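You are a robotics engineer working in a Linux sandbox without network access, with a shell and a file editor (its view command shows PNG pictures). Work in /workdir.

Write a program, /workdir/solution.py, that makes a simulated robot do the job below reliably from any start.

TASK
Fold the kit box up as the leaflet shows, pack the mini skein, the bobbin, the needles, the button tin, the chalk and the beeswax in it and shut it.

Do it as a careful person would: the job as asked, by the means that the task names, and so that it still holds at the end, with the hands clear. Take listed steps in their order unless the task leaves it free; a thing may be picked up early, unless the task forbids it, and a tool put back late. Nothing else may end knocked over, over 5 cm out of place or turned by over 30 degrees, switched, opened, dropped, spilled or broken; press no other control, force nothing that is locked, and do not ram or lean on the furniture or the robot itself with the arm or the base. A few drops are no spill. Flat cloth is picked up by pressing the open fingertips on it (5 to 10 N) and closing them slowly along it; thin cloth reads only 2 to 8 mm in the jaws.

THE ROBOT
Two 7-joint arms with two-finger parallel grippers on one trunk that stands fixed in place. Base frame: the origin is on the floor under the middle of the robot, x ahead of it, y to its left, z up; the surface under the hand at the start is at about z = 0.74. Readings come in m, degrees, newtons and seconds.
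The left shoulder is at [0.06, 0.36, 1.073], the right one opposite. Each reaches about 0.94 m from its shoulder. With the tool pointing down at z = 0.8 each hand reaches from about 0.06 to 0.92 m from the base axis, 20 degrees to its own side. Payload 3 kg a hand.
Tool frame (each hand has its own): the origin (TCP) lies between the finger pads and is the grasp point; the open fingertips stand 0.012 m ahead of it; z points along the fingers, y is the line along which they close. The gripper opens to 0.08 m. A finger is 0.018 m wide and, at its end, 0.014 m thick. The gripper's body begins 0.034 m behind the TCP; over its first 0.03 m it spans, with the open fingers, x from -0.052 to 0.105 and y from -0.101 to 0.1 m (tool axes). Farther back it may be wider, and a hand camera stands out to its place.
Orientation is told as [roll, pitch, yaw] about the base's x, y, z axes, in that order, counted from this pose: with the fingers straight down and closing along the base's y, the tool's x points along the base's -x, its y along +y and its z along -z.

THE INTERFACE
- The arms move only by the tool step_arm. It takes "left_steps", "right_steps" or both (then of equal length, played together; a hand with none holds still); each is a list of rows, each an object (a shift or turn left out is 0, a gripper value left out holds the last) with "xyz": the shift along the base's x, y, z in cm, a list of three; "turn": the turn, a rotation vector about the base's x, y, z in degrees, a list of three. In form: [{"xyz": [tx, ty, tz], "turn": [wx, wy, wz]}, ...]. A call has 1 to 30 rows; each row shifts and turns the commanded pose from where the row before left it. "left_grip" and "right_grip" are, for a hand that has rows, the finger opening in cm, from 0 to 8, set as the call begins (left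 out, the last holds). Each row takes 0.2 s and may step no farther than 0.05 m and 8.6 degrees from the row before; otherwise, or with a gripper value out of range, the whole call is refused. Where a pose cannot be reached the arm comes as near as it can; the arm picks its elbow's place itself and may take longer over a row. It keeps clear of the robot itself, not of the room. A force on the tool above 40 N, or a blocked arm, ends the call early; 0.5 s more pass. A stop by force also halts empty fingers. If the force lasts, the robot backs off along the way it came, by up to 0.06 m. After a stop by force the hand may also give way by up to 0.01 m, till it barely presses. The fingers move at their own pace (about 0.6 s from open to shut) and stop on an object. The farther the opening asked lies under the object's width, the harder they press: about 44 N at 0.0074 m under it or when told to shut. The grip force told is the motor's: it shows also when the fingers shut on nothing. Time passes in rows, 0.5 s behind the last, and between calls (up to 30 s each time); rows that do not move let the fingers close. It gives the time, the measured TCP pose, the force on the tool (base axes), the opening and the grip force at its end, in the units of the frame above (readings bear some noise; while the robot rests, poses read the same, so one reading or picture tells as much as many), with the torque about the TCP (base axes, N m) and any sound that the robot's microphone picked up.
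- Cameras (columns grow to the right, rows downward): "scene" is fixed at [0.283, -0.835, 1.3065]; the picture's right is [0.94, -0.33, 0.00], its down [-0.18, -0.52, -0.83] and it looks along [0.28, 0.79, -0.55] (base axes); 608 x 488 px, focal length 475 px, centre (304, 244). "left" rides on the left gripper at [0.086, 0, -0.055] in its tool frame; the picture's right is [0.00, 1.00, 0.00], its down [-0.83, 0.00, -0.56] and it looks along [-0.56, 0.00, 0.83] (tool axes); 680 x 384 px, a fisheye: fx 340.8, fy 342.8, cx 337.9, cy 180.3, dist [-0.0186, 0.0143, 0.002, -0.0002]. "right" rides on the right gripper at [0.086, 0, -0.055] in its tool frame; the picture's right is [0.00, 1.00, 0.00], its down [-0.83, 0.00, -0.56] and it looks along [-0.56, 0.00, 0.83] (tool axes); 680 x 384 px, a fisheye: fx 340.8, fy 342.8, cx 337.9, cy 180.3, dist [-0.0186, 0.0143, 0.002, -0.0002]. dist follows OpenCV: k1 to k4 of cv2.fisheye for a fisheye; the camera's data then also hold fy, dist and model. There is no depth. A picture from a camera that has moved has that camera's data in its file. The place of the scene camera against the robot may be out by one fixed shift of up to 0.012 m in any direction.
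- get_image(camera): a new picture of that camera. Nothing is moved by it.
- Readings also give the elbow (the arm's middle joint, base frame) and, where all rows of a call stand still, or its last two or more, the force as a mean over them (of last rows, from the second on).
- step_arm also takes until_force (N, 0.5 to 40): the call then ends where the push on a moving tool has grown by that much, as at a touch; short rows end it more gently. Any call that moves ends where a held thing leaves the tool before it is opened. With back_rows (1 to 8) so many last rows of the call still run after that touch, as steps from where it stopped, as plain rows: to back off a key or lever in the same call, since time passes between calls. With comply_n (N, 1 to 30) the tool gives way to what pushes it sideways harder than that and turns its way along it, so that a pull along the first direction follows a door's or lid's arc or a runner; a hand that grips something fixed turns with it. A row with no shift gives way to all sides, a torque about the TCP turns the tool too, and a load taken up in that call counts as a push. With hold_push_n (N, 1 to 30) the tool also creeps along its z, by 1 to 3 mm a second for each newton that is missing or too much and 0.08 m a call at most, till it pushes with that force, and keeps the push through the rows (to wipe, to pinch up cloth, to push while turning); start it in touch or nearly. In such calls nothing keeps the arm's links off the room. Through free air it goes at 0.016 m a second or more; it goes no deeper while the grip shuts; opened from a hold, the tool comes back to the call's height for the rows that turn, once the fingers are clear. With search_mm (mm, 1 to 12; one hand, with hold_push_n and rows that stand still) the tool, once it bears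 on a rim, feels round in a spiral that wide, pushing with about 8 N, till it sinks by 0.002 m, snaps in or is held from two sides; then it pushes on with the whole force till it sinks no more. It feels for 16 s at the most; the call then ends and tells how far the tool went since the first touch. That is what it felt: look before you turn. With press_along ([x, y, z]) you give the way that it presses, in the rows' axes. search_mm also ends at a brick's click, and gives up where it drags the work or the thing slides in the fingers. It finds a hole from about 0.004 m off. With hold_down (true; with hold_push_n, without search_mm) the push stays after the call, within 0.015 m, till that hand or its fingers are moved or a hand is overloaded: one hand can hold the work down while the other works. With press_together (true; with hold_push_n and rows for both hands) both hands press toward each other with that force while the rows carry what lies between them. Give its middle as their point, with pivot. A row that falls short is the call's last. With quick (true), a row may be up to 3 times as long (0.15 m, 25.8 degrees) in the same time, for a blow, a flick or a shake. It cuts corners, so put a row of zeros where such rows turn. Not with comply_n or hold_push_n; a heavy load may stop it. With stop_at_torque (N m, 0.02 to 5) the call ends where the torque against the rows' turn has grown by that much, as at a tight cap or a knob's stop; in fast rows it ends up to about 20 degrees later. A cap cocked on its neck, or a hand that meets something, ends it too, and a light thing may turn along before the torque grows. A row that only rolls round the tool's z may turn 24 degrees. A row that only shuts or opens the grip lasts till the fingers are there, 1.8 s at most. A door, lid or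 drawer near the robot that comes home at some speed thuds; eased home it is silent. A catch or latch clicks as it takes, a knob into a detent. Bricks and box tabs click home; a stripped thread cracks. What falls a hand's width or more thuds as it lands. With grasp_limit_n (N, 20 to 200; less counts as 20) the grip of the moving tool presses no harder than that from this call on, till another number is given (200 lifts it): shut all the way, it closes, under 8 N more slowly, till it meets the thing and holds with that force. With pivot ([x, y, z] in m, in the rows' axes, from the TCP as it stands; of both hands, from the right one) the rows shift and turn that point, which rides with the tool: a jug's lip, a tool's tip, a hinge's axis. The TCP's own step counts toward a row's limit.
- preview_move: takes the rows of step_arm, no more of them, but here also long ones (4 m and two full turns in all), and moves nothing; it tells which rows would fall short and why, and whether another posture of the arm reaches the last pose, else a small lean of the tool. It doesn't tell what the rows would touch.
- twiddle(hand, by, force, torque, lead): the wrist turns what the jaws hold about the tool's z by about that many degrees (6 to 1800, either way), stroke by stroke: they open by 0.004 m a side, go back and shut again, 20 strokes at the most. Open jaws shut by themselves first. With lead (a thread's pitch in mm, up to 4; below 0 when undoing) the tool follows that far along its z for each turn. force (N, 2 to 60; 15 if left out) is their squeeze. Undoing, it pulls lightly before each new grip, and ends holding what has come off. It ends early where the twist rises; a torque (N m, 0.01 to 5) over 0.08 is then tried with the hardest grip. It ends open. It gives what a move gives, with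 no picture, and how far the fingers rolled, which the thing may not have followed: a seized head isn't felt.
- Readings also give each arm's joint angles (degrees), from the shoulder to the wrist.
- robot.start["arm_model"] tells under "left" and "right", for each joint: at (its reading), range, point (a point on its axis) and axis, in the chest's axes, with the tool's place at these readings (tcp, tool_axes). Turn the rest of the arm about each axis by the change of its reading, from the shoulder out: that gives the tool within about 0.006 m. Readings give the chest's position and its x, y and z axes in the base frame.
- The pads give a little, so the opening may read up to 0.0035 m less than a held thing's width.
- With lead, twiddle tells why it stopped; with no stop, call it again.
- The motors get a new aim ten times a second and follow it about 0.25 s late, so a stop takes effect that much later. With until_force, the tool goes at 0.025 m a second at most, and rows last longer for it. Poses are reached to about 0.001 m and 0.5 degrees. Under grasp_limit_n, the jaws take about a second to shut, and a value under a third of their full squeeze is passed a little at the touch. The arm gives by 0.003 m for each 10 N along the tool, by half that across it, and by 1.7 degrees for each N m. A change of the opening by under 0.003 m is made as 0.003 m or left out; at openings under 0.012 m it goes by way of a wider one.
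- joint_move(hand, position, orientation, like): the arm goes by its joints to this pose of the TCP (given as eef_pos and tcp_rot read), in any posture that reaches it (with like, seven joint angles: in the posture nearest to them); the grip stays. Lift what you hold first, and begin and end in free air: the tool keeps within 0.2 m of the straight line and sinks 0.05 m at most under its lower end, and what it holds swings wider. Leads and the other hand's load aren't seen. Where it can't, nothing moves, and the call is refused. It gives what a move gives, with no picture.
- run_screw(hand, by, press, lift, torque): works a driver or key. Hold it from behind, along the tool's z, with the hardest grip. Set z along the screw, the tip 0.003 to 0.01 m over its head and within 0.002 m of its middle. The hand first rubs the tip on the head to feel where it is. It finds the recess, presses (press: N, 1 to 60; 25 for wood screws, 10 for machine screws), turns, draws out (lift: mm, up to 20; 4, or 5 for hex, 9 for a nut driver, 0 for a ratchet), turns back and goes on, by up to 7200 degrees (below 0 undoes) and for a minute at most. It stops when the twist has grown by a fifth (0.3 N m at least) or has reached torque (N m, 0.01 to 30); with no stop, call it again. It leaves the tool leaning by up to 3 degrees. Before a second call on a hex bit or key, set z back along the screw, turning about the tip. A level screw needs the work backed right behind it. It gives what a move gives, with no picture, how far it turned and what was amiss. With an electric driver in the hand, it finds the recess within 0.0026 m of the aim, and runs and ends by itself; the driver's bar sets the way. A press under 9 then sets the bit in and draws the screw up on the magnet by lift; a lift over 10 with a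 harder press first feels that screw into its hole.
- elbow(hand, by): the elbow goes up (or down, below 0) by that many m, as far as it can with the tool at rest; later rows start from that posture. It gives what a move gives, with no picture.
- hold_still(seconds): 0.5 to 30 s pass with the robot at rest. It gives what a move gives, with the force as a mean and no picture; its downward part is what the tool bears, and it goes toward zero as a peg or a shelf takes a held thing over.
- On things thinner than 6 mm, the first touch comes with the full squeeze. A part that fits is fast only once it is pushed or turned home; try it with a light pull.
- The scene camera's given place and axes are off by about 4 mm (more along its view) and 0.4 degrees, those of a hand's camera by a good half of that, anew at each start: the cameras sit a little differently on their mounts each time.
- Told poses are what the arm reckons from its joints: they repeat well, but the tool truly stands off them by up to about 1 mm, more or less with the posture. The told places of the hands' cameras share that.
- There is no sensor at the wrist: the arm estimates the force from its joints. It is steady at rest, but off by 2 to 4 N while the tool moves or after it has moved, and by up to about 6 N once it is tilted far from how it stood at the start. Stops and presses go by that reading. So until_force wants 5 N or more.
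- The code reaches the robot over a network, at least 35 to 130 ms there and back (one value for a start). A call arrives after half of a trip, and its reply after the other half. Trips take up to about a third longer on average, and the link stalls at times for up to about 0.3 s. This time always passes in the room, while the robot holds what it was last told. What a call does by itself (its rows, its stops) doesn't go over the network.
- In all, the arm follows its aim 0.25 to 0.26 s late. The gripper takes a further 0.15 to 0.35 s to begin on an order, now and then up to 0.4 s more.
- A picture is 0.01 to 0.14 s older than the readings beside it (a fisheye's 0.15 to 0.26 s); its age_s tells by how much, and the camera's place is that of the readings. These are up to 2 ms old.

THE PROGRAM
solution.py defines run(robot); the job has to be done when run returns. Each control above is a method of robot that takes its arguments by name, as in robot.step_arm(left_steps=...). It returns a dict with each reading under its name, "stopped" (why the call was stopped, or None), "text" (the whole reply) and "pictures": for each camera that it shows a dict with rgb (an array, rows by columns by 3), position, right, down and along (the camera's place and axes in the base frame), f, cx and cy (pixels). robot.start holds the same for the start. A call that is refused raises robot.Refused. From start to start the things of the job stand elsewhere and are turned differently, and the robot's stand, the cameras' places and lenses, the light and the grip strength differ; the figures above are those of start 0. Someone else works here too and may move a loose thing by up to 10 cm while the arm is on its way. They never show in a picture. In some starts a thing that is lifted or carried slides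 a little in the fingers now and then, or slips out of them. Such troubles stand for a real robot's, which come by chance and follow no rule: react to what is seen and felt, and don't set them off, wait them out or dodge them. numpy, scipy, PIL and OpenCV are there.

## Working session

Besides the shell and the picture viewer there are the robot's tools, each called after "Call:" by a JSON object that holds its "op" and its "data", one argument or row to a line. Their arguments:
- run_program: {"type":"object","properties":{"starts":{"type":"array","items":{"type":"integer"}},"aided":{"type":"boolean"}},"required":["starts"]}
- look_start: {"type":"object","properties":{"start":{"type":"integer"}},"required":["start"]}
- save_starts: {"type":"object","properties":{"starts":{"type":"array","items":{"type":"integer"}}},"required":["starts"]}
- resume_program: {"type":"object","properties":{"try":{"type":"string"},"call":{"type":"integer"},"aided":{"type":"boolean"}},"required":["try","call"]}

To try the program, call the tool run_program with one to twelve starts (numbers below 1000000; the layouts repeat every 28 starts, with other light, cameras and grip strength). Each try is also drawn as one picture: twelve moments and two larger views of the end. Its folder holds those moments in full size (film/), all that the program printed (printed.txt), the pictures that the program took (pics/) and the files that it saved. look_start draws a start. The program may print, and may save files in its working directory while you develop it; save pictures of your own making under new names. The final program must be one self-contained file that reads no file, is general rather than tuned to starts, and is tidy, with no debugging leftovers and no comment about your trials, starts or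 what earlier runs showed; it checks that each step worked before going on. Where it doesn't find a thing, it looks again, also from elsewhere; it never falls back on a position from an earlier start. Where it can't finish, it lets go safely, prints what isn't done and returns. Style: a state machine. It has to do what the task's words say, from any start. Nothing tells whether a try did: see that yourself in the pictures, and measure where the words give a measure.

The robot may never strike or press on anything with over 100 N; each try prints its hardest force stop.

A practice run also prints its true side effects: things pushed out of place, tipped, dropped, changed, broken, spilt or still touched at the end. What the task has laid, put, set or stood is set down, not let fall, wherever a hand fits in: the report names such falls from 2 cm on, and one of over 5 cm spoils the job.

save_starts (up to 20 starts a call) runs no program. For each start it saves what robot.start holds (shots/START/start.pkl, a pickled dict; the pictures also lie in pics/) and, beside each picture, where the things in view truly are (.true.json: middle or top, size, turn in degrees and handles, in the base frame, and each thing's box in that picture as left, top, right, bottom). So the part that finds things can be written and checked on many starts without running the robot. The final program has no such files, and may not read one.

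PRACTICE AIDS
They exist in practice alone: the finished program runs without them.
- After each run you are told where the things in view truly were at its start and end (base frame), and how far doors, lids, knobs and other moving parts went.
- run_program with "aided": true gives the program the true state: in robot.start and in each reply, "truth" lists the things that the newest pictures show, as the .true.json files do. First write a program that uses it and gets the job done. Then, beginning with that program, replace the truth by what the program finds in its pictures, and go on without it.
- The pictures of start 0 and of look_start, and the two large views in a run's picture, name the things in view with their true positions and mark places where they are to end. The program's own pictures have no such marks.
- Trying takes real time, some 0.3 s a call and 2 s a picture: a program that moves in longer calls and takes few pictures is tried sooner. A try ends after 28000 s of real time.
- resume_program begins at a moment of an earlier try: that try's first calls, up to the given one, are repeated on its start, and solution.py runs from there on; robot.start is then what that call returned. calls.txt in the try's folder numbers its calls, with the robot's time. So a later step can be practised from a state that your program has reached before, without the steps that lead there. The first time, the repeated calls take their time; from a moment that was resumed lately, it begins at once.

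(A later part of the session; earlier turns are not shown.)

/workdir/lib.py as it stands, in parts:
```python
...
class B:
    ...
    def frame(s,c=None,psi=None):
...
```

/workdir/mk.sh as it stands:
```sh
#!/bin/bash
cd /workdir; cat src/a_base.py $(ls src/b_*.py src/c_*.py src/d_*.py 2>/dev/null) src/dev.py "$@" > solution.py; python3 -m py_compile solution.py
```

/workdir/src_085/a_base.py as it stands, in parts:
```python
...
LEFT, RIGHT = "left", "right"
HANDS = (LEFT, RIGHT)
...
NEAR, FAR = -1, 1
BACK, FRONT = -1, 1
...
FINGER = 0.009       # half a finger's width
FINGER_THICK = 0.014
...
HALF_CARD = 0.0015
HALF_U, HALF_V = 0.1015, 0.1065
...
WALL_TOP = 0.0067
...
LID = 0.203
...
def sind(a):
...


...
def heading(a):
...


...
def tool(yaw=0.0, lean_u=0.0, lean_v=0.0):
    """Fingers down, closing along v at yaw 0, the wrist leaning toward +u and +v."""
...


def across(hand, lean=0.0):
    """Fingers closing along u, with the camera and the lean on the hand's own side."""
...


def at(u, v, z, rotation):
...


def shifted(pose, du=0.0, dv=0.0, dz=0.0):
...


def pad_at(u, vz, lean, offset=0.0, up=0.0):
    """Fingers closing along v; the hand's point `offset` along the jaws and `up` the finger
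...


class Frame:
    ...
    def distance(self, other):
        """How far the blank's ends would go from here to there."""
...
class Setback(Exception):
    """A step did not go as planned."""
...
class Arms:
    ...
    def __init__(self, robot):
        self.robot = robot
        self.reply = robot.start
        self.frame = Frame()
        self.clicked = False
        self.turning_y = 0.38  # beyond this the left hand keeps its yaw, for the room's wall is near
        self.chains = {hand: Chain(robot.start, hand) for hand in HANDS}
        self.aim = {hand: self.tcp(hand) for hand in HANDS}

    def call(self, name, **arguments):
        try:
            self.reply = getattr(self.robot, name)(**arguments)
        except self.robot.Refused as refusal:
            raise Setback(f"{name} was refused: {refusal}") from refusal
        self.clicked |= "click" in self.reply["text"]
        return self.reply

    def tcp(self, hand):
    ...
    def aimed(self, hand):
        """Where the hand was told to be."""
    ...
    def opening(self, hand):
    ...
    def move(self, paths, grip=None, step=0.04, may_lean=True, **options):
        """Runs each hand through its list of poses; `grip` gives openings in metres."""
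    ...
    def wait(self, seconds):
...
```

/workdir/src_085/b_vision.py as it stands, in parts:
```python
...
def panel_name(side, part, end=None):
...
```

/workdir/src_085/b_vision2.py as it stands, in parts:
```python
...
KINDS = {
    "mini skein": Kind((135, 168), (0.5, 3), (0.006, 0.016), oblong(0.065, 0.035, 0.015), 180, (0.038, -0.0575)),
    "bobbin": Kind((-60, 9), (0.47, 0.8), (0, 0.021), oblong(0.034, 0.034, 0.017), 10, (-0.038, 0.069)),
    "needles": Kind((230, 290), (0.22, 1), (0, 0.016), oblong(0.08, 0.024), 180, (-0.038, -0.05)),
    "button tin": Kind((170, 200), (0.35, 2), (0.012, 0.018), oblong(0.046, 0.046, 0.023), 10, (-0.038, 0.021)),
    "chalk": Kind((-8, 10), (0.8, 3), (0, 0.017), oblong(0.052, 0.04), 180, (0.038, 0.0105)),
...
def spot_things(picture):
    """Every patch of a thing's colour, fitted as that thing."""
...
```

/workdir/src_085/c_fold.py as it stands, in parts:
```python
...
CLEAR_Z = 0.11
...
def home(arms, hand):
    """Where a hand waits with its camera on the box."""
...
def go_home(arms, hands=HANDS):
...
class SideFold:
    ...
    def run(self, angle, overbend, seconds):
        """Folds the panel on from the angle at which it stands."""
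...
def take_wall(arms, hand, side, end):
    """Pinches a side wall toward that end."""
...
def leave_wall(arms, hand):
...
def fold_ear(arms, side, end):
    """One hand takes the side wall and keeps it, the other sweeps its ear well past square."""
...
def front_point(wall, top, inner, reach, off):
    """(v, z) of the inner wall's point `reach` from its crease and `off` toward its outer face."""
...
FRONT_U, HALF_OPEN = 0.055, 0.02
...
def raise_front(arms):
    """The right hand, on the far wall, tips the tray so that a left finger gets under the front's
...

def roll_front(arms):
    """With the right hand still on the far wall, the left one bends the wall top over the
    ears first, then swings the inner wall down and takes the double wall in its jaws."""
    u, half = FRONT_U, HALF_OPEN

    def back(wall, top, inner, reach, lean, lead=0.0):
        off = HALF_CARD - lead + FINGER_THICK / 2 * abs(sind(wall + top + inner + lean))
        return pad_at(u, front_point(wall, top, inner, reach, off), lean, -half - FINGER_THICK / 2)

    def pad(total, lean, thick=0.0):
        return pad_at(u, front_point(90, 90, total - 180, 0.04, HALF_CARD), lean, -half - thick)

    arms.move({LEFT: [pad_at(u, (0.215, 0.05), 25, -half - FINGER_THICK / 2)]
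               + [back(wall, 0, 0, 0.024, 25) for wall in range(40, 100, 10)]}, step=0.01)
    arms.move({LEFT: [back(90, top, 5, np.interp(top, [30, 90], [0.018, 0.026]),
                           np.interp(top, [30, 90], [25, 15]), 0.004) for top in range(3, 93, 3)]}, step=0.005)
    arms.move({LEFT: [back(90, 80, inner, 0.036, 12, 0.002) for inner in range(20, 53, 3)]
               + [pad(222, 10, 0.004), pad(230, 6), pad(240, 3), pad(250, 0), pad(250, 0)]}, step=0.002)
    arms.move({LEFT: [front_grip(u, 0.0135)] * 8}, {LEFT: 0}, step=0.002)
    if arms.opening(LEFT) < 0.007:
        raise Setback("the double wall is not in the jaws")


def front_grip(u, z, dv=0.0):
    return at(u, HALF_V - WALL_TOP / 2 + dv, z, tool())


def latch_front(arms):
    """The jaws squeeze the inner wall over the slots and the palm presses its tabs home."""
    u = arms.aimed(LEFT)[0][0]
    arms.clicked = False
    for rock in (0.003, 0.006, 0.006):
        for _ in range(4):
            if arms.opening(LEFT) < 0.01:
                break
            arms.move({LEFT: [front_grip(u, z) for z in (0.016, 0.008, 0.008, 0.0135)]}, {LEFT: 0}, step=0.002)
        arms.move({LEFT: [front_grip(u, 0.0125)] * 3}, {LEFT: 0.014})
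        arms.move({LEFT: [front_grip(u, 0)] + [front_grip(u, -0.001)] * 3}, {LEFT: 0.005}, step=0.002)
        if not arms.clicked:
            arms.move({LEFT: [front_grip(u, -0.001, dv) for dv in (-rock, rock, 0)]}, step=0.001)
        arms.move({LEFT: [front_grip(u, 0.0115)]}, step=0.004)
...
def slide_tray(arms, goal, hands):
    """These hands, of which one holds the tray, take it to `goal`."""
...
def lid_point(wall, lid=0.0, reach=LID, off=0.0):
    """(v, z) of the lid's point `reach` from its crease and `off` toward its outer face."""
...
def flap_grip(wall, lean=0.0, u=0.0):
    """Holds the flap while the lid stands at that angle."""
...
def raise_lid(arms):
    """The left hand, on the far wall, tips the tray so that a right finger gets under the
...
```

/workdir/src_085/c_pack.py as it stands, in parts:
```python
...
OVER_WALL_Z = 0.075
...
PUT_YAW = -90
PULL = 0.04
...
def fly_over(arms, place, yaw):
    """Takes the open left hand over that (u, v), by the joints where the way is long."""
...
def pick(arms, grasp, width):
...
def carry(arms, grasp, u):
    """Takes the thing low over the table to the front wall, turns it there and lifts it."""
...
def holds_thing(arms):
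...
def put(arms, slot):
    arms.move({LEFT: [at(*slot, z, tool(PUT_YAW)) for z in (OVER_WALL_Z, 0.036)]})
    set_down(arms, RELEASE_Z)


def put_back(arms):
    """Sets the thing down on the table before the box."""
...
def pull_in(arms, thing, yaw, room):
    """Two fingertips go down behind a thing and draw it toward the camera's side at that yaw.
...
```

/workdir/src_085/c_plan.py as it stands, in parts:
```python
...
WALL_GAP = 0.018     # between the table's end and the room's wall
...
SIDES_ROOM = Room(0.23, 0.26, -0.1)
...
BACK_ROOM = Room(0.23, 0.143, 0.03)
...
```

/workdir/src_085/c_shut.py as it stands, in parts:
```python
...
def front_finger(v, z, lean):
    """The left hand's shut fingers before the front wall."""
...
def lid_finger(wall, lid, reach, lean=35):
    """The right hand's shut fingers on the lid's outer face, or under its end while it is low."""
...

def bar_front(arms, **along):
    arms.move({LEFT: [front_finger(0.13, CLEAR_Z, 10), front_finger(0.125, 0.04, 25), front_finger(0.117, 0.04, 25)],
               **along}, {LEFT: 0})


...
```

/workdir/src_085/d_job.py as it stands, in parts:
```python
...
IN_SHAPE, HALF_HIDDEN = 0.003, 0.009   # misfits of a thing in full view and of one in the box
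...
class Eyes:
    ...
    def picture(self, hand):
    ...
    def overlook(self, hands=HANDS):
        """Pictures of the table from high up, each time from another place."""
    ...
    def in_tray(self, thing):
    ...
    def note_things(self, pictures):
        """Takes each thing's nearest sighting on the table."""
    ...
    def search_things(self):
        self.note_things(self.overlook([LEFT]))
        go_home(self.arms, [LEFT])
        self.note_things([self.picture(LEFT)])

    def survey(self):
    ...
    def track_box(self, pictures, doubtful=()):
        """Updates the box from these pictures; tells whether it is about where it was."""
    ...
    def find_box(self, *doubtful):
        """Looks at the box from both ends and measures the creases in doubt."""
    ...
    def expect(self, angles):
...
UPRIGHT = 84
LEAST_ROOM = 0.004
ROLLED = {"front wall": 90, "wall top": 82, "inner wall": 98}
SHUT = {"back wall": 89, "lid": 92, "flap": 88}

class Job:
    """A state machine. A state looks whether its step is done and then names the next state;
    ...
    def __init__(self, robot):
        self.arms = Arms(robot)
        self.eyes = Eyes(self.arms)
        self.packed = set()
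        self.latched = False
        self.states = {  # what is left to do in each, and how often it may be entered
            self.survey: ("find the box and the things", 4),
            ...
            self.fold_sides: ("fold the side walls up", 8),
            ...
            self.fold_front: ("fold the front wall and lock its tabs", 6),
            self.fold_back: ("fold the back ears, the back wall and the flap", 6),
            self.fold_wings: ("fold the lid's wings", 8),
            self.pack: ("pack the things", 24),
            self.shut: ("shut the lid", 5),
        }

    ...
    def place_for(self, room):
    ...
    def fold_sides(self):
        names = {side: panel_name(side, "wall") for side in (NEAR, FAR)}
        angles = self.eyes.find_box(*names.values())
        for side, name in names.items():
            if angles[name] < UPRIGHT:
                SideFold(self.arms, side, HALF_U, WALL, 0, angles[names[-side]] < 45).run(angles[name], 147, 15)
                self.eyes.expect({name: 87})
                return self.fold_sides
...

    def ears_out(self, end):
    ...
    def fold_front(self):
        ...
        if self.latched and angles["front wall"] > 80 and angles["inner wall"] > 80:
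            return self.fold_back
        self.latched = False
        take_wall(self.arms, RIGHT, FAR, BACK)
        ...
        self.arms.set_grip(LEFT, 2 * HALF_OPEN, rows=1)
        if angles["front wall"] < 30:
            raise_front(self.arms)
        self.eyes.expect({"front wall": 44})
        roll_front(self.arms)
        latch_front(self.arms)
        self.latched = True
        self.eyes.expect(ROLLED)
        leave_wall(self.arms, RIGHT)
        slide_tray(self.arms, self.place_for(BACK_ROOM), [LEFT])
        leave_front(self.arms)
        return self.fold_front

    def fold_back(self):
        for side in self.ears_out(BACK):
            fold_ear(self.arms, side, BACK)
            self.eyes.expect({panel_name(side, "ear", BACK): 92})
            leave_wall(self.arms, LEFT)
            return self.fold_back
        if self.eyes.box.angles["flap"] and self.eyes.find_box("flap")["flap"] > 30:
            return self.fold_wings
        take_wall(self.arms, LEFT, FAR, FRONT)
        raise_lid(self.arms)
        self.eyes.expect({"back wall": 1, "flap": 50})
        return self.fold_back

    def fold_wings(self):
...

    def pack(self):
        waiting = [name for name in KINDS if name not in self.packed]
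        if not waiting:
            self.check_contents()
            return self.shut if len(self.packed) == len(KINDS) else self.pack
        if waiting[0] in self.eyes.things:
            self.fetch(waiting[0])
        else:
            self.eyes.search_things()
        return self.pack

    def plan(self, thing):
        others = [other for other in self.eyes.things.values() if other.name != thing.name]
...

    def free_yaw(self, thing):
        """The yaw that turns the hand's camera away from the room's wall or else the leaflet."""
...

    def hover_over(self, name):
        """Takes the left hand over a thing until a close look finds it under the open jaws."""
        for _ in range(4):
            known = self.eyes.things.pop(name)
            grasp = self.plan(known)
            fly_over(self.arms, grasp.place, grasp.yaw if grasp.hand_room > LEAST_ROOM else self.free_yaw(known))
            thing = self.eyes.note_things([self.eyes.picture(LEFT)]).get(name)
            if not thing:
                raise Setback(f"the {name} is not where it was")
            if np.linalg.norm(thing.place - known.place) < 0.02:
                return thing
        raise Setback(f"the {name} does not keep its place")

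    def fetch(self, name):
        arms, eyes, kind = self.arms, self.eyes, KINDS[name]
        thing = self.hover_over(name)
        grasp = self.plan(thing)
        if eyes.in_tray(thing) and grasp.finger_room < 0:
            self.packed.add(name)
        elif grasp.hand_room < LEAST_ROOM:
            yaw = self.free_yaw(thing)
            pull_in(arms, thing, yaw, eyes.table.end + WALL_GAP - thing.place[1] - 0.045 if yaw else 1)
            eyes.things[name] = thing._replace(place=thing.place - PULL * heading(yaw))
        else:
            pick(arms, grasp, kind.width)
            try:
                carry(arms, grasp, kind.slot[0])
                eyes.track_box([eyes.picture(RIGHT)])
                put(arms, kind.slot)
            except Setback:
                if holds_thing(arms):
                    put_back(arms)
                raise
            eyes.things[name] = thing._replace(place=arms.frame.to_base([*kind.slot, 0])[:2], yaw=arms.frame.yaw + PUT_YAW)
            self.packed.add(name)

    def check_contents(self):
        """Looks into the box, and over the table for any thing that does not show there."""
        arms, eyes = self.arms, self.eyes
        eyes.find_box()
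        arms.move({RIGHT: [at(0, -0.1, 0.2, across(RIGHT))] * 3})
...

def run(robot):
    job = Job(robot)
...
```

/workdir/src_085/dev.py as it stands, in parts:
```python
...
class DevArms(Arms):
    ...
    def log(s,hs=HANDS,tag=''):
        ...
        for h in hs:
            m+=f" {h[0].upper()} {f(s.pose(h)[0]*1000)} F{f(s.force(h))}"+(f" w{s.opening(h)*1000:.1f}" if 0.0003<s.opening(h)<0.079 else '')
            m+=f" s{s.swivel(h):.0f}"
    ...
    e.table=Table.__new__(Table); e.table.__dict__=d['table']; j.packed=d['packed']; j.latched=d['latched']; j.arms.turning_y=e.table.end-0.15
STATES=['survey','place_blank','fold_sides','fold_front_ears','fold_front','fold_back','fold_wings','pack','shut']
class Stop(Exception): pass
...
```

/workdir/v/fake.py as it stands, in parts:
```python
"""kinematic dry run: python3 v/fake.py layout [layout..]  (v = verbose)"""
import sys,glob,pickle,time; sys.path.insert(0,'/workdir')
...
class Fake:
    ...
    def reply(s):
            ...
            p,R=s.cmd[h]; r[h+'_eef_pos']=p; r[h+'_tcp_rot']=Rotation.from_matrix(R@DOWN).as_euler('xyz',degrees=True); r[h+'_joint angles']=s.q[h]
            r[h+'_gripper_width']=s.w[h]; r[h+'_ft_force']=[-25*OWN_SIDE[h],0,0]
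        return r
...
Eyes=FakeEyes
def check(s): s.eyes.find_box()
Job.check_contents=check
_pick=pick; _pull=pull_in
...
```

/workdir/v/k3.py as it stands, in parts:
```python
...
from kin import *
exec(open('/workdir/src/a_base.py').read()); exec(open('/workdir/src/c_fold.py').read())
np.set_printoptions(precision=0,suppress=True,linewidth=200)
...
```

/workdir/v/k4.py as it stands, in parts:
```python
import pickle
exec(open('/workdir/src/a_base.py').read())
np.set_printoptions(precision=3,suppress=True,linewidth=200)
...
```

```bash
cd /workdir && python3 - <<'E'
def sub(p,a,b):
    s=open(p).read(); assert s.count(a)==1,(p,a,s.count(a)); open(p,'w').write(s.replace(a,b))
# --- front
sub('src/c_fold.py','''def roll_front(arms):
    """With the right hand still on the far wall, the left one bends the wall top over the
    ears first, then swings the inner wall down and takes the double wall in its jaws."""
    u, half = FRONT_U, HALF_OPEN

    def back(wall, top, inner, reach, lean, lead=0.0):
        off = HALF_CARD - lead + FINGER_THICK / 2 * abs(sind(wall + top + inner + lean))
        return pad_at(u, front_point(wall, top, inner, reach, off), lean, -half - FINGER_THICK / 2)

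    def pad(total, lean, thick=0.0):
        return pad_at(u, front_point(90, 90, total - 180, 0.04, HALF_CARD), lean, -half - thick)

    arms.move({LEFT: [pad_at(u, (0.215, 0.05), 25, -half - FINGER_THICK / 2)]
               + [back(wall, 0, 0, 0.024, 25) for wall in range(40, 100, 10)]}, step=0.01)
    arms.move({LEFT: [back(90, top, 5, np.interp(top, [30, 90], [0.018, 0.026]),
                           np.interp(top, [30, 90], [25, 15]), 0.004) for top in range(3, 93, 3)]}, step=0.005)
    arms.move({LEFT: [back(90, 80, inner, 0.036, 12, 0.002) for inner in range(20, 53, 3)]
               + [pad(222, 10, 0.004), pad(230, 6), pad(240, 3), pad(250, 0), pad(250, 0)]}, step=0.002)
    arms.move({LEFT: [front_grip(u, 0.0135)] * 8}, {LEFT: 0}, step=0.002)
    if arms.opening(LEFT) < 0.007:
        raise Setback("the double wall is not in the jaws")


def front_grip(u, z, dv=0.0):
    return at(u, HALF_V - WALL_TOP / 2 + dv, z, tool())


def latch_front(arms):
    """The jaws squeeze the inner wall over the slots and the palm presses its tabs home."""
    u = arms.aimed(LEFT)[0][0]
    arms.clicked = False
    for rock in (0.003, 0.006, 0.006):
        for _ in range(4):
            if arms.opening(LEFT) < 0.01:
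                break
            arms.move({LEFT: [front_grip(u, z) for z in (0.016, 0.008, 0.008, 0.0135)]}, {LEFT: 0}, step=0.002)
        arms.move({LEFT: [front_grip(u, 0.0125)] * 3}, {LEFT: 0.014})
        arms.move({LEFT: [front_grip(u, 0)] + [front_grip(u, -0.001)] * 3}, {LEFT: 0.005}, step=0.002)
        if not arms.clicked:
            arms.move({LEFT: [front_grip(u, -0.001, dv) for dv in (-rock, rock, 0)]}, step=0.001)
        arms.move({LEFT: [front_grip(u, 0.0115)]}, step=0.004)
        if arms.clicked:
            return
    raise Setback("the tabs did not click")


def take_front(arms):
    arms.move({LEFT: [front_grip(0, CLEAR_Z), front_grip(0, 0.02)]}, {LEFT: 0.03})
''','''def leading_tip(vz, lean):
    """The left hand with the tip of its leading finger at that (v, z)."""
    return pad_at(FRONT_U, vz, lean, -HALF_OPEN - FINGER_THICK / 2)


def on_inner_wall(wall, top, inner, reach, lean, lead=0.0):
    off = HALF_CARD - lead + FINGER_THICK / 2 * abs(sind(wall + top + inner + lean))
    return leading_tip(front_point(wall, top, inner, reach, off), lean)


def bend_wall_top(arms):
    """Pushes close to the wall top, so that its crease yields before the inner wall's."""
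    arms.move({LEFT: [leading_tip((0.215, 0.05), 25)]
               + [on_inner_wall(wall, 0, 0, 0.024, 25) for wall in range(40, 100, 10)]}, step=0.01)
    arms.move({LEFT: [on_inner_wall(90, top, 5, np.interp(top, [30, 90], [0.018, 0.026]),
                                    np.interp(top, [30, 90], [25, 15]), 0.004) for top in range(3, 93, 3)]}, step=0.005)


def right_rolled_front(arms):
    """Stands a front wall up again whose creases are bent already."""
    arms.move({LEFT: [leading_tip((v, 0.061), 12) for v in (0.2, 0.075)]}, step=0.008)


def front_grip(z, dv=0.0, u=FRONT_U):
    return at(u, HALF_V - WALL_TOP / 2 + dv, z, tool())


def roll_front(arms):
    """Swings the inner wall down over the ears and takes the double wall in the jaws."""
    def pad(total, lean, thick=0.0):
        return pad_at(FRONT_U, front_point(90, 90, total - 180, 0.04, HALF_CARD), lean, -HALF_OPEN - thick)

    arms.move({LEFT: [on_inner_wall(90, 80, inner, 0.036, 12, 0.002) for inner in range(20, 53, 3)]
               + [pad(222, 10, 0.004), pad(230, 6), pad(240, 3), pad(248, 0)] + [front_grip(0.0115, -0.003)] * 3}, step=0.002)
    arms.move({LEFT: [front_grip(0.0115)] * 8}, {LEFT: 0}, step=0.002)
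    if arms.opening(LEFT) < 0.007:
        raise Setback("the double wall is not in the jaws")


def latch_front(arms):
    """The jaws work the inner wall over the slots and the palm presses its tabs home."""
    arms.clicks = 0
    for rock in (0.003, 0.006, 0.006):
        for _ in range(10):
            if arms.opening(LEFT) < 0.01:
                break
            arms.move({LEFT: [front_grip(z) for z in (0.016, 0.006, 0.006, 0.012)]}, {LEFT: 0}, step=0.002)
        arms.move({LEFT: [front_grip(0.0125)] * 3}, {LEFT: 0.014})
        arms.move({LEFT: [front_grip(0)] + [front_grip(-0.001)] * 3}, {LEFT: 0.005}, step=0.002)
        if arms.clicks < 2:
            arms.move({LEFT: [front_grip(-0.001, dv) for dv in (-rock, rock, 0)]}, step=0.001)
        arms.move({LEFT: [front_grip(0.0115)]}, step=0.004)
        if arms.clicks:
            return
    raise Setback("the tabs did not click")


def take_front(arms):
    arms.move({LEFT: [front_grip(z, u=0) for z in (CLEAR_Z, 0.02)]}, {LEFT: 0.03})
''')
sub('src/a_base.py','self.clicked = False','self.clicks = 0')
sub('src/a_base.py','self.clicked |= "click" in self.reply["text"]','self.clicks += self.reply["text"].count("click")')
sub('src/d_job.py','''        if angles["front wall"] < 30:
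            raise_front(self.arms)
        self.eyes.expect({"front wall": 44})
        roll_front(self.arms)
''','''        if angles["front wall"] < 30:
            raise_front(self.arms)
            self.eyes.expect({"front wall": 44})
        if angles["wall top"] + angles["inner wall"] < 35:
            bend_wall_top(self.arms)
        else:
            right_rolled_front(self.arms)
        self.eyes.expect({"front wall": 50, "wall top": 45, "inner wall": 40})
        roll_front(self.arms)
''')
# --- back
sub('src/d_job.py','''    def fold_back(self):
        for side in self.ears_out(BACK):
            fold_ear(self.arms, side, BACK)
            self.eyes.expect({panel_name(side, "ear", BACK): 92})
            leave_wall(self.arms, LEFT)
            return self.fold_back
        if self.eyes.box.angles["flap"] and self.eyes.find_box("flap")["flap"] > 30:
            return self.fold_wings
        take_wall(self.arms, LEFT, FAR, FRONT)
        raise_lid(self.arms)
        self.eyes.expect({"back wall": 1, "flap": 50})
        return self.fold_back
''','''    def fold_back_ears(self):
        sides = self.ears_out(BACK)
        for side in sides:
            fold_ear(self.arms, side, BACK)
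            self.eyes.expect({panel_name(side, "ear", BACK): 92})
            slide_tray(self.arms, self.place_for(BACK_ROOM), HANDS)
            leave_wall(self.arms, LEFT)
        return self.fold_back_ears if sides else self.fold_lid

    def fold_lid(self):
        if self.eyes.find_box("back wall", "flap")["flap"] > 30:
            return self.fold_wings
        take_wall(self.arms, LEFT, FAR, FRONT)
        slide_tray(self.arms, self.place_for(BACK_ROOM), [LEFT])
        raise_lid(self.arms)
        self.eyes.expect({"back wall": 1, "flap": 48})
        return self.fold_lid
''')
sub('src/d_job.py','''            return self.fold_back
        self.latched''','''            return self.fold_back_ears
        self.latched''')
sub('src/d_job.py','''            self.fold_back: ("fold the back ears, the back wall and the flap", 6),
''','''            self.fold_back_ears: ("fold the back ears in", 5),
            self.fold_lid: ("fold the back wall and the lid's flap", 5),
''')
sub('src/d_job.py','("shut the lid", 5)','("shut the lid", 8)')
sub('src/d_job.py','''        angles = self.eyes.find_box(*names.values())
        for side, name in names.items():
            if angles[name] < UPRIGHT:''','''        angles = self.eyes.find_box(*names.values())
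        if angles[names[NEAR]] < 15 and self.arms.frame.distance(self.place_for(SIDES_ROOM)) > 0.03:
            return self.place_blank
        for side, name in names.items():
            if angles[name] < UPRIGHT:''')
# --- pack
s=open('src/d_job.py').read()
a=s.index('    def pack(self):'); b=s.index('    def plan(self, thing):')
s=s[:a]+'''    def pack(self):
        waiting = [name for name in KINDS if name not in self.packed]
        if waiting and waiting[0] in self.eyes.things:
            self.fetch(waiting[0])
            return self.pack
        self.take_stock()
        return self.shut if len(self.packed) == len(KINDS) else self.pack

'''+s[b:]
a=s.index('    def hover_over(self, name):'); b=s.index('def run(robot):')
s=s[:a]+'''    def hover_over(self, name):
        """Takes the left hand over a thing until a close look finds it under the open jaws."""
        for _ in range(4):
            known = self.eyes.things.pop(name)
            grasp = self.plan(known)
            fly_over(self.arms, grasp.place, grasp.yaw if grasp.hand_room > LEAST_ROOM else self.free_yaw(known))
            thing = self.eyes.note_things([self.eyes.picture(LEFT)]).get(name)
            if not thing or np.linalg.norm(thing.place - known.place) < 0.02:
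                return thing
        raise Setback(f"the {name} does not keep its place")

    def fetch(self, name):
        arms, eyes = self.arms, self.eyes
        fell_in = eyes.in_tray(eyes.things[name])
        thing = self.hover_over(name)
        if not thing and not fell_in:
            raise Setback(f"the {name} is not where it was")
        grasp = thing and self.plan(thing)
        if not thing or eyes.in_tray(thing) and grasp.finger_room < 0:
            self.packed.add(name)
        elif grasp.hand_room < LEAST_ROOM:
            yaw = self.free_yaw(thing)
            pull_in(arms, thing, yaw, eyes.table.end + WALL_GAP - thing.place[1] - 0.045 if yaw else 1)
            eyes.things[name] = thing._replace(place=thing.place - PULL * heading(yaw))
        else:
            self.put_in(thing, grasp)

    def put_in(self, thing, grasp):
        arms, eyes, kind = self.arms, self.eyes, KINDS[thing.name]
        pick(arms, grasp, kind.width)
        try:
            carry(arms, grasp, kind.slot[0])
            eyes.track_box([eyes.picture(RIGHT)])
            put(arms, kind.slot)
            self.packed.add(thing.name)
        except Setback:
            if holds_thing(arms):
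                put_back(arms)
            raise
        finally:
            eyes.things[thing.name] = thing._replace(place=arms.tcp(LEFT)[0][:2], yaw=arms.frame.yaw + PUT_YAW)

    def take_stock(self):
        """Looks into the box, and over the table unless every thing shows where it was put."""
        arms, eyes = self.arms, self.eyes
        eyes.find_box()
        arms.move({RIGHT: [at(0, -0.1, 0.2, across(RIGHT))] * 3})
        seen = {thing.name for hand in HANDS for thing in spot_things(eyes.picture(hand))
                if thing.misfit < HALF_HIDDEN and eyes.in_tray(thing)}
        go_home(arms, [RIGHT])
        if len(seen & self.packed) < len(KINDS):
            outside = {name for name, thing in eyes.search_things().items() if not eyes.in_tray(thing)}
            self.packed = (self.packed | seen) - outside

    def shut(self):
        angles = self.eyes.find_box(*SHUT)
        slope = angles["back wall"] + angles["lid"]
        if slope > 170 and angles["flap"] > 70:
            return None
        if slope < 15:
            stand_lid(self.arms)
            self.eyes.expect({"back wall": 28})
            return self.shut
        if slope < 148:
            tip_lid_over(self.arms, slope)
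        self.eyes.expect(SPRUNG)
        tuck_flap(self.arms)
        self.eyes.expect(SHUT)
        press_lid_home(self.arms)
        return self.shut


'''+s[b:]
s=s.replace('''SHUT = {"back wall": 89, "lid": 92, "flap": 88}''','''SPRUNG = {"back wall": 80, "lid": 55, "flap": 45}
SHUT = {"back wall": 88, "lid": 92, "flap": 88}''')
s=s.replace('''        self.note_things(self.overlook([LEFT]))
        go_home(self.arms, [LEFT])
        self.note_things([self.picture(LEFT)])
''','''        pictures = self.overlook([LEFT])
        go_home(self.arms, [LEFT])
        return self.note_things(pictures + [self.picture(LEFT)])
''')
open('src/d_job.py','w').write(s)
sub('src/c_pack.py','''    arms.move({LEFT: [at(*slot, z, tool(PUT_YAW)) for z in (OVER_WALL_Z, 0.036)]})
''','''    arms.move({LEFT: [at(*slot, z, tool(PUT_YAW)) for z in (OVER_WALL_Z, 0.036)]})
    if not holds_thing(arms):
        raise Setback("the thing has left the jaws")
''')
s=open('src/c_shut.py').read()
a=s.index('def bar_front(arms')
s=s[:a]+'''def push_lid(lid):
    """Close to the lid's crease, so that the back wall stays up."""
    return lid_finger(np.interp(lid, [60, 76], [91, 90]), lid, 0.055, np.interp(lid, [10, 50], [35, 10]))


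def stand_lid(arms):
    """Holds the lid up by its flap until the crease keeps it high enough for a hand to get under."""
    def grip(wall):
        return flap_grip(wall, max(0, wall - 45))

    arms.move({RIGHT: [shifted(grip(0), dv=-0.01, dz=0.09), shifted(grip(0), dv=-0.01)]})
    arms.move({RIGHT: [grip(0)] * 7}, {RIGHT: 0})
    if not 0.001 < arms.opening(RIGHT) < 0.006:
        raise Setback("the flap is not in the jaws")
    arms.move({RIGHT: [grip(wall) for wall in (*range(5, 95, 5), 90, 90)]}, step=0.025)
    arms.wait(10)
    arms.move({RIGHT: [grip(wall) for wall in range(85, 35, -5)]}, step=0.025)
    arms.move({RIGHT: [grip(40)] * 3 + [shifted(grip(40), dz=0.065), home(arms, RIGHT)]}, {RIGHT: 0.05})


def tip_lid_over(arms, slope):
    """The right hand gets under the lid, stands it up, slides down its back and pushes it over,
    while the left one bars the tray's way."""
    arms.move({LEFT: [front_finger(*place) for place in ((0.17, 0.09, 20), (0.125, 0.04, 25), (0.117, 0.04, 25))]},
              {LEFT: 0})
    if slope < 90:
        under = lid_finger(slope - 4, 0, LID)
        arms.move({RIGHT: [shifted(under, dv=-0.08, dz=0.17), shifted(under, dv=-0.07), under]}, {RIGHT: 0})
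        arms.move({RIGHT: [lid_finger(wall, 3, LID - 0.02) for wall in np.linspace(slope, 85, 7)]
                   + [lid_finger(88, 3, reach) for reach in (0.16, 0.1, 0.055, 0.055)]}, step=0.02)
    arms.move({RIGHT: [push_lid(lid) for lid in np.arange(max(6, slope - 100), 58, 2)]}, {RIGHT: 0}, step=0.007)
    arms.move({LEFT: [front_finger(*place) for place in ((0.14, 0.045, 22), (0.16, 0.06, 15), (0.165, 0.08, 15))],
               RIGHT: [push_lid(lid) for lid in (57, 60, 66)]})


def tuck_flap(arms):
    """The left fingers' corner rubs up the flap's face and bends it in behind the front wall.
    That keeps the lid against the right hand, whose friction holds the tray in place."""
    def tuck(lid, flap, reach, gap=0.0):
        way = 90 - lid - flap
        corner = lid_point(90, lid) + reach * heading(way) + (HALF_CARD + gap) * heading(way + 90)
        v, z = corner + FINGER * heading(-20)
        return front_finger(v, max(z, 0.066), 20)

    arms.move({LEFT: [front_finger(0.165, 0.125, 20)] * 2 + [tuck(70, 48, 0.037, 0.02)],
               RIGHT: [push_lid(lid) for lid in (66, 72)]}, dict.fromkeys(HANDS, 0))
    arms.move({LEFT: [tuck(70, flap, np.interp(flap, [45, 90], [0.037, 0.022])) for flap in range(45, 115, 5)]}, step=0.005)
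    lids = [*range(73, 85), 84, 84]
    arms.move({LEFT: [tuck(lid - 2, 190 - lid, 0.02) for lid in lids], RIGHT: [push_lid(lid) for lid in lids]})
    arms.move({LEFT: [front_finger(0.14, 0.075, 20), front_finger(0.16, 0.12, 10), home(arms, LEFT)]})


def press_lid_home(arms):
    arms.move({RIGHT: [push_lid(lid) for lid in range(85, 94)]})
    arms.wait(10)
    arms.move({RIGHT: [shifted(push_lid(93), dz=0.015)]}, step=0.004)
    arms.move({RIGHT: [shifted(push_lid(93), dv=-0.03, dz=0.08), home(arms, RIGHT)]})
'''
open('src/c_shut.py','w').write(s)
for p in('src/dev.py','v/fake.py'):
    s=open(p).read().replace("'fold_back',","'fold_back_ears','fold_lid',").replace("def check(s): s.eyes.find_box()\nJob.check_contents=check","def check(s): s.eyes.find_box()\nJob.take_stock=check"); open(p,'w').write(s)
E
python3 v/fake.py 3 8 16 17 0 1
```

```text
Setback while trying to pack the things: the thing has left the jaws
Setback while trying to pack the things: the thing has left the jaws
Setback while trying to pack the things: the thing has left the jaws
Setback while trying to pack the things: the thing has left the jaws
Setback while trying to pack the things: the thing has left the jaws
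Setback while trying to pack the things: the thing has left the jaws
Setback while trying to pack the things: the thing has left the jaws
Setback while trying to pack the things: the thing has left the jaws
Setback while trying to pack the things: the thing has left the jaws
Setback while trying to pack the things: the thing has left the jaws
Setback while trying to pack the things: the thing has left the jaws
Setback while trying to pack the things: the thing has left the jaws
Setback while trying to pack the things: the thing has left the jaws
Setback while trying to pack the things: the thing has left the jaws
Setback while trying to pack the things: the thing has left the jaws
Setback while trying to pack the things: the thing has left the jaws
Setback while trying to pack the things: the thing has left the jaws
Setback while trying to pack the things: the thing has left the jaws
Setback while trying to pack the things: the thing has left the jaws
Setback while trying to pack the things: the thing has left the jaws
Setback while trying to pack the things: the thing has left the jaws
Setback while trying to pack the things: the thing has left the jaws
Setback while trying to pack the things: the thing has left the jaws
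Setback while trying to pack the things: the thing has left the jaws
Not done: pack the things; shut the lid
=== layout 3 t=1165
Setback while trying to pack the things: the thing has left the jaws
Setback while trying to pack the things: the thing has left the jaws
Setback while trying to pack the things: the thing has left the jaws
Setback while trying to pack the things: the thing has left the jaws
Setback while trying to pack the things: the thing has left the jaws
Setback while trying to pack the things: the thing has left the jaws
Setback while trying to pack the things: the thing has left the jaws
Setback while trying to pack the things: the thing has left the jaws
Setback while trying to pack the things: the thing has left the jaws
Setback while trying to pack the things: the thing has left the jaws
Setback while trying to pack the things: the thing has left the jaws
Setback while trying to pack the things: the thing has left the jaws
Setback while trying to pack the things: the thing has left the jaws
Setback while trying to pack the things: the thing has left the jaws
Setback while trying to pack the things: the thing has left the jaws
Setback while trying to pack the things: the thing has left the jaws
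Setback while trying to pack the things: the thing has left the jaws
Setback while trying to pack the things: the thing has left the jaws
Setback while trying to pack the things: the thing has left the jaws
Setback while trying to pack the things: the thing has left the jaws
Setback while trying to pack the things: the thing has left the jaws
Setback while trying to pack the things: the thing has left the jaws
Setback while trying to pack the things: the thing has left the jaws
Setback while trying to pack the things: the thing has left the jaws
Not done: pack the things; shut the lid
=== layout 8 t=1163
Setback while trying to pack the things: the thing has left the jaws
Setback while trying to pack the things: the thing has left the jaws
Setback while trying to pack the things: the thing has left the jaws
Setback while trying to pack the things: the thing has left the jaws
Setback while trying to pack the things: the thing has left the jaws
Setback while trying to pack the things: the thing has left the jaws
Setback while trying to pack the things: the thing has left the jaws
Setback while trying to pack the things: the thing has left the jaws
Setback while trying to pack the things: the thing has left the jaws
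Setback while trying to pack the things: the thing has left the jaws
Setback while trying to pack the things: the thing has left the jaws
Setback while trying to pack the things: the thing has left the jaws
Setback while trying to pack the things: the thing has left the jaws
Setback while trying to pack the things: the thing has left the jaws
Setback while trying to pack the things: the thing has left the jaws
Setback while trying to pack the things: the thing has left the jaws
Setback while trying to pack the things: the thing has left the jaws
Setback while trying to pack the things: the thing has left the jaws
Setback while trying to pack the things: the thing has left the jaws
Setback while trying to pack the things: the thing has left the jaws
Setback while trying to pack the things: the thing has left the jaws
Setback while trying to pack the things: the thing has left the jaws
Setback while trying to pack the things: the thing has left the jaws
Setback while trying to pack the things: the thing has left the jaws
Not done: pack the things; shut the lid
=== layout 16 t=1166
Setback while trying to pack the things: the thing has left the jaws
Setback while trying to pack the things: the thing has left the jaws
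Setback while trying to pack the things: the thing has left the jaws
Setback while trying to pack the things: the thing has left the jaws
Setback while trying to pack the things: the thing has left the jaws
Setback while trying to pack the things: the thing has left the jaws
Setback while trying to pack the things: the thing has left the jaws
Setback while trying to pack the things: the thing has left the jaws
Setback while trying to pack the things: the thing has left the jaws
Setback while trying to pack the things: the thing has left the jaws
Setback while trying to pack the things: the thing has left the jaws
Setback while trying to pack the things: the thing has left the jaws
Setback while trying to pack the things: the thing has left the jaws
Setback while trying to pack the things: the thing has left the jaws
Setback while trying to pack the things: the thing has left the jaws
Setback while trying to pack the things: the thing has left the jaws
Setback while trying to pack the things: the thing has left the jaws
Setback while trying to pack the things: the thing has left the jaws
Setback while trying to pack the things: the thing has left the jaws
Setback while trying to pack the things: the thing has left the jaws
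Setback while trying to pack the things: the thing has left the jaws
Setback while trying to pack the things: the thing has left the jaws
Setback while trying to pack the things: the thing has left the jaws
Setback while trying to pack the things: the thing has left the jaws
Not done: pack the things; shut the lid
=== layout 17 t=1150
Setback while trying to pack the things: the thing has left the jaws
Setback while trying to pack the things: the thing has left the jaws
Setback while trying to pack the things: the thing has left the jaws
Setback while trying to pack the things: the thing has left the jaws
Setback while trying to pack the things: the thing has left the jaws
Setback while trying to pack the things: the thing has left the jaws
Setback while trying to pack the things: the thing has left the jaws
Setback while trying to pack the things: the thing has left the jaws
Setback while trying to pack the things: the thing has left the jaws
Setback while trying to pack the things: the thing has left the jaws
Setback while trying to pack the things: the thing has left the jaws
Setback while trying to pack the things: the thing has left the jaws
Setback while trying to pack the things: the thing has left the jaws
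Setback while trying to pack the things: the thing has left the jaws
Setback while trying to pack the things: the thing has left the jaws
Setback while trying to pack the things: the thing has left the jaws
Setback while trying to pack the things: the thing has left the jaws
Setback while trying to pack the things: the thing has left the jaws
Setback while trying to pack the things: the thing has left the jaws
Setback while trying to pack the things: the thing has left the jaws
Setback while trying to pack the things: the thing has left the jaws
Setback while trying to pack the things: the thing has left the jaws
Setback while trying to pack the things: the thing has left the jaws
Setback while trying to pack the things: the thing has left the jaws
Not done: pack the things; shut the lid
=== layout 0 t=1165
Setback while trying to pack the things: the thing has left the jaws
Setback while trying to pack the things: the thing has left the jaws
Setback while trying to pack the things: the thing has left the jaws
Setback while trying to pack the things: the thing has left the jaws
Setback while trying to pack the things: the thing has left the jaws
Setback while trying to pack the things: the thing has left the jaws
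Setback while trying to pack the things: the thing has left the jaws
Setback while trying to pack the things: the thing has left the jaws
Setback while trying to pack the things: the thing has left the jaws
Setback while trying to pack the things: the thing has left the jaws
Setback while trying to pack the things: the thing has left the jaws
Setback while trying to pack the things: the thing has left the jaws
Setback while trying to pack the things: the thing has left the jaws
Setback while trying to pack the things: the thing has left the jaws
Setback while trying to pack the things: the thing has left the jaws
Setback while trying to pack the things: the thing has left the jaws
Setback while trying to pack the things: the thing has left the jaws
Setback while trying to pack the things: the thing has left the jaws
Setback while trying to pack the things: the thing has left the jaws
Setback while trying to pack the things: the thing has left the jaws
Setback while trying to pack the things: the thing has left the jaws
Setback while trying to pack the things: the thing has left the jaws
Setback while trying to pack the things: the thing has left the jaws
Setback while trying to pack the things: the thing has left the jaws
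Not done: pack the things; shut the lid
=== layout 1 t=1149
```

```bash
cd /workdir && sed -i "s/r\[h+'_gripper_width'\]=s.w\[h\];/r[h+'_gripper_width']=s.w[h]; r[h+'_gripper_force']=20;/" v/fake.py && python3 v/fake.py 3 8 16 17 0 1 | uniq | head -40; grep -n "gripper_force\|grip force" runs/085_start31/*.txt | head -3
```

```text
The box is folded, packed and shut.
=== layout 3 t=667
  shut.stand_lid                   gap -1 flange/flange el 0.31 R: q4 27 e0 s-1
  lean [ 7. -2.] w 0.034641016151377546 z 0.0065
The box is folded, packed and shut.
=== layout 8 t=663
  shut.stand_lid                   gap -1 flange/flange el 0.33 R: q4 12 e0 s-2
  pull chalk 90
The box is folded, packed and shut.
=== layout 16 t=681
  shut.stand_lid                   gap -1 flange/flange el 0.29 R: q4 38 e0 s0
  lean [-8. -1.] w 0.03370912528670956 z 0.0065
  lean [15.  0.] w 0.034641016151377546 z 0.0065
The box is folded, packed and shut.
=== layout 17 t=665
  shut.stand_lid                   gap -1 flange/flange el 0.33 R: q4 12 e0 s-2
  pull needles 90
The box is folded, packed and shut.
=== layout 0 t=680
  shut.stand_lid                   gap -1 flange/flange el 0.29 R: q4 38 e0 s0
The box is folded, packed and shut.
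=== layout 1 t=665
  shut.stand_lid                   gap -1 flange/flange el 0.29 R: q4 38 e0 s0
```

```bash
cd /workdir && python3 - <<'E'
def sub(p,a,b):
    s=open(p).read(); assert s.count(a)==1,(p,a,s.count(a)); open(p,'w').write(s.replace(a,b))
sub('src/c_shut.py','''    arms.move({RIGHT: [shifted(grip(0), dv=-0.01, dz=0.09), shifted(grip(0), dv=-0.01)]})
''','''    arms.move({RIGHT: [shifted(grip(0), dv=-0.01, dz=0.09), shifted(grip(0), dv=-0.01)],
               LEFT: [shifted(home(arms, LEFT), dv=0.08)]})
''')
sub('src/dev.py','''f" w{s.opening(h)*1000:.1f}" if''','''f" w{s.opening(h)*1000:.1f}g{s.reply[h+'_gripper_force']:.0f}" if''')
E
python3 v/fake.py 3 8 16 17 0 1 | uniq | grep -v -E 'lean|pull|The box' | head -20
cat > packonly.py <<'E'
MAXSET=6
def _sides(j):
    j.eyes.find_box(); return j.pack
Job.fold_sides=_sides
STOP='shut'
E
./mk.sh packonly.py
```

```text
=== layout 3 t=670
=== layout 8 t=666
=== layout 16 t=683
=== layout 17 t=668
=== layout 0 t=683
=== layout 1 t=667
```

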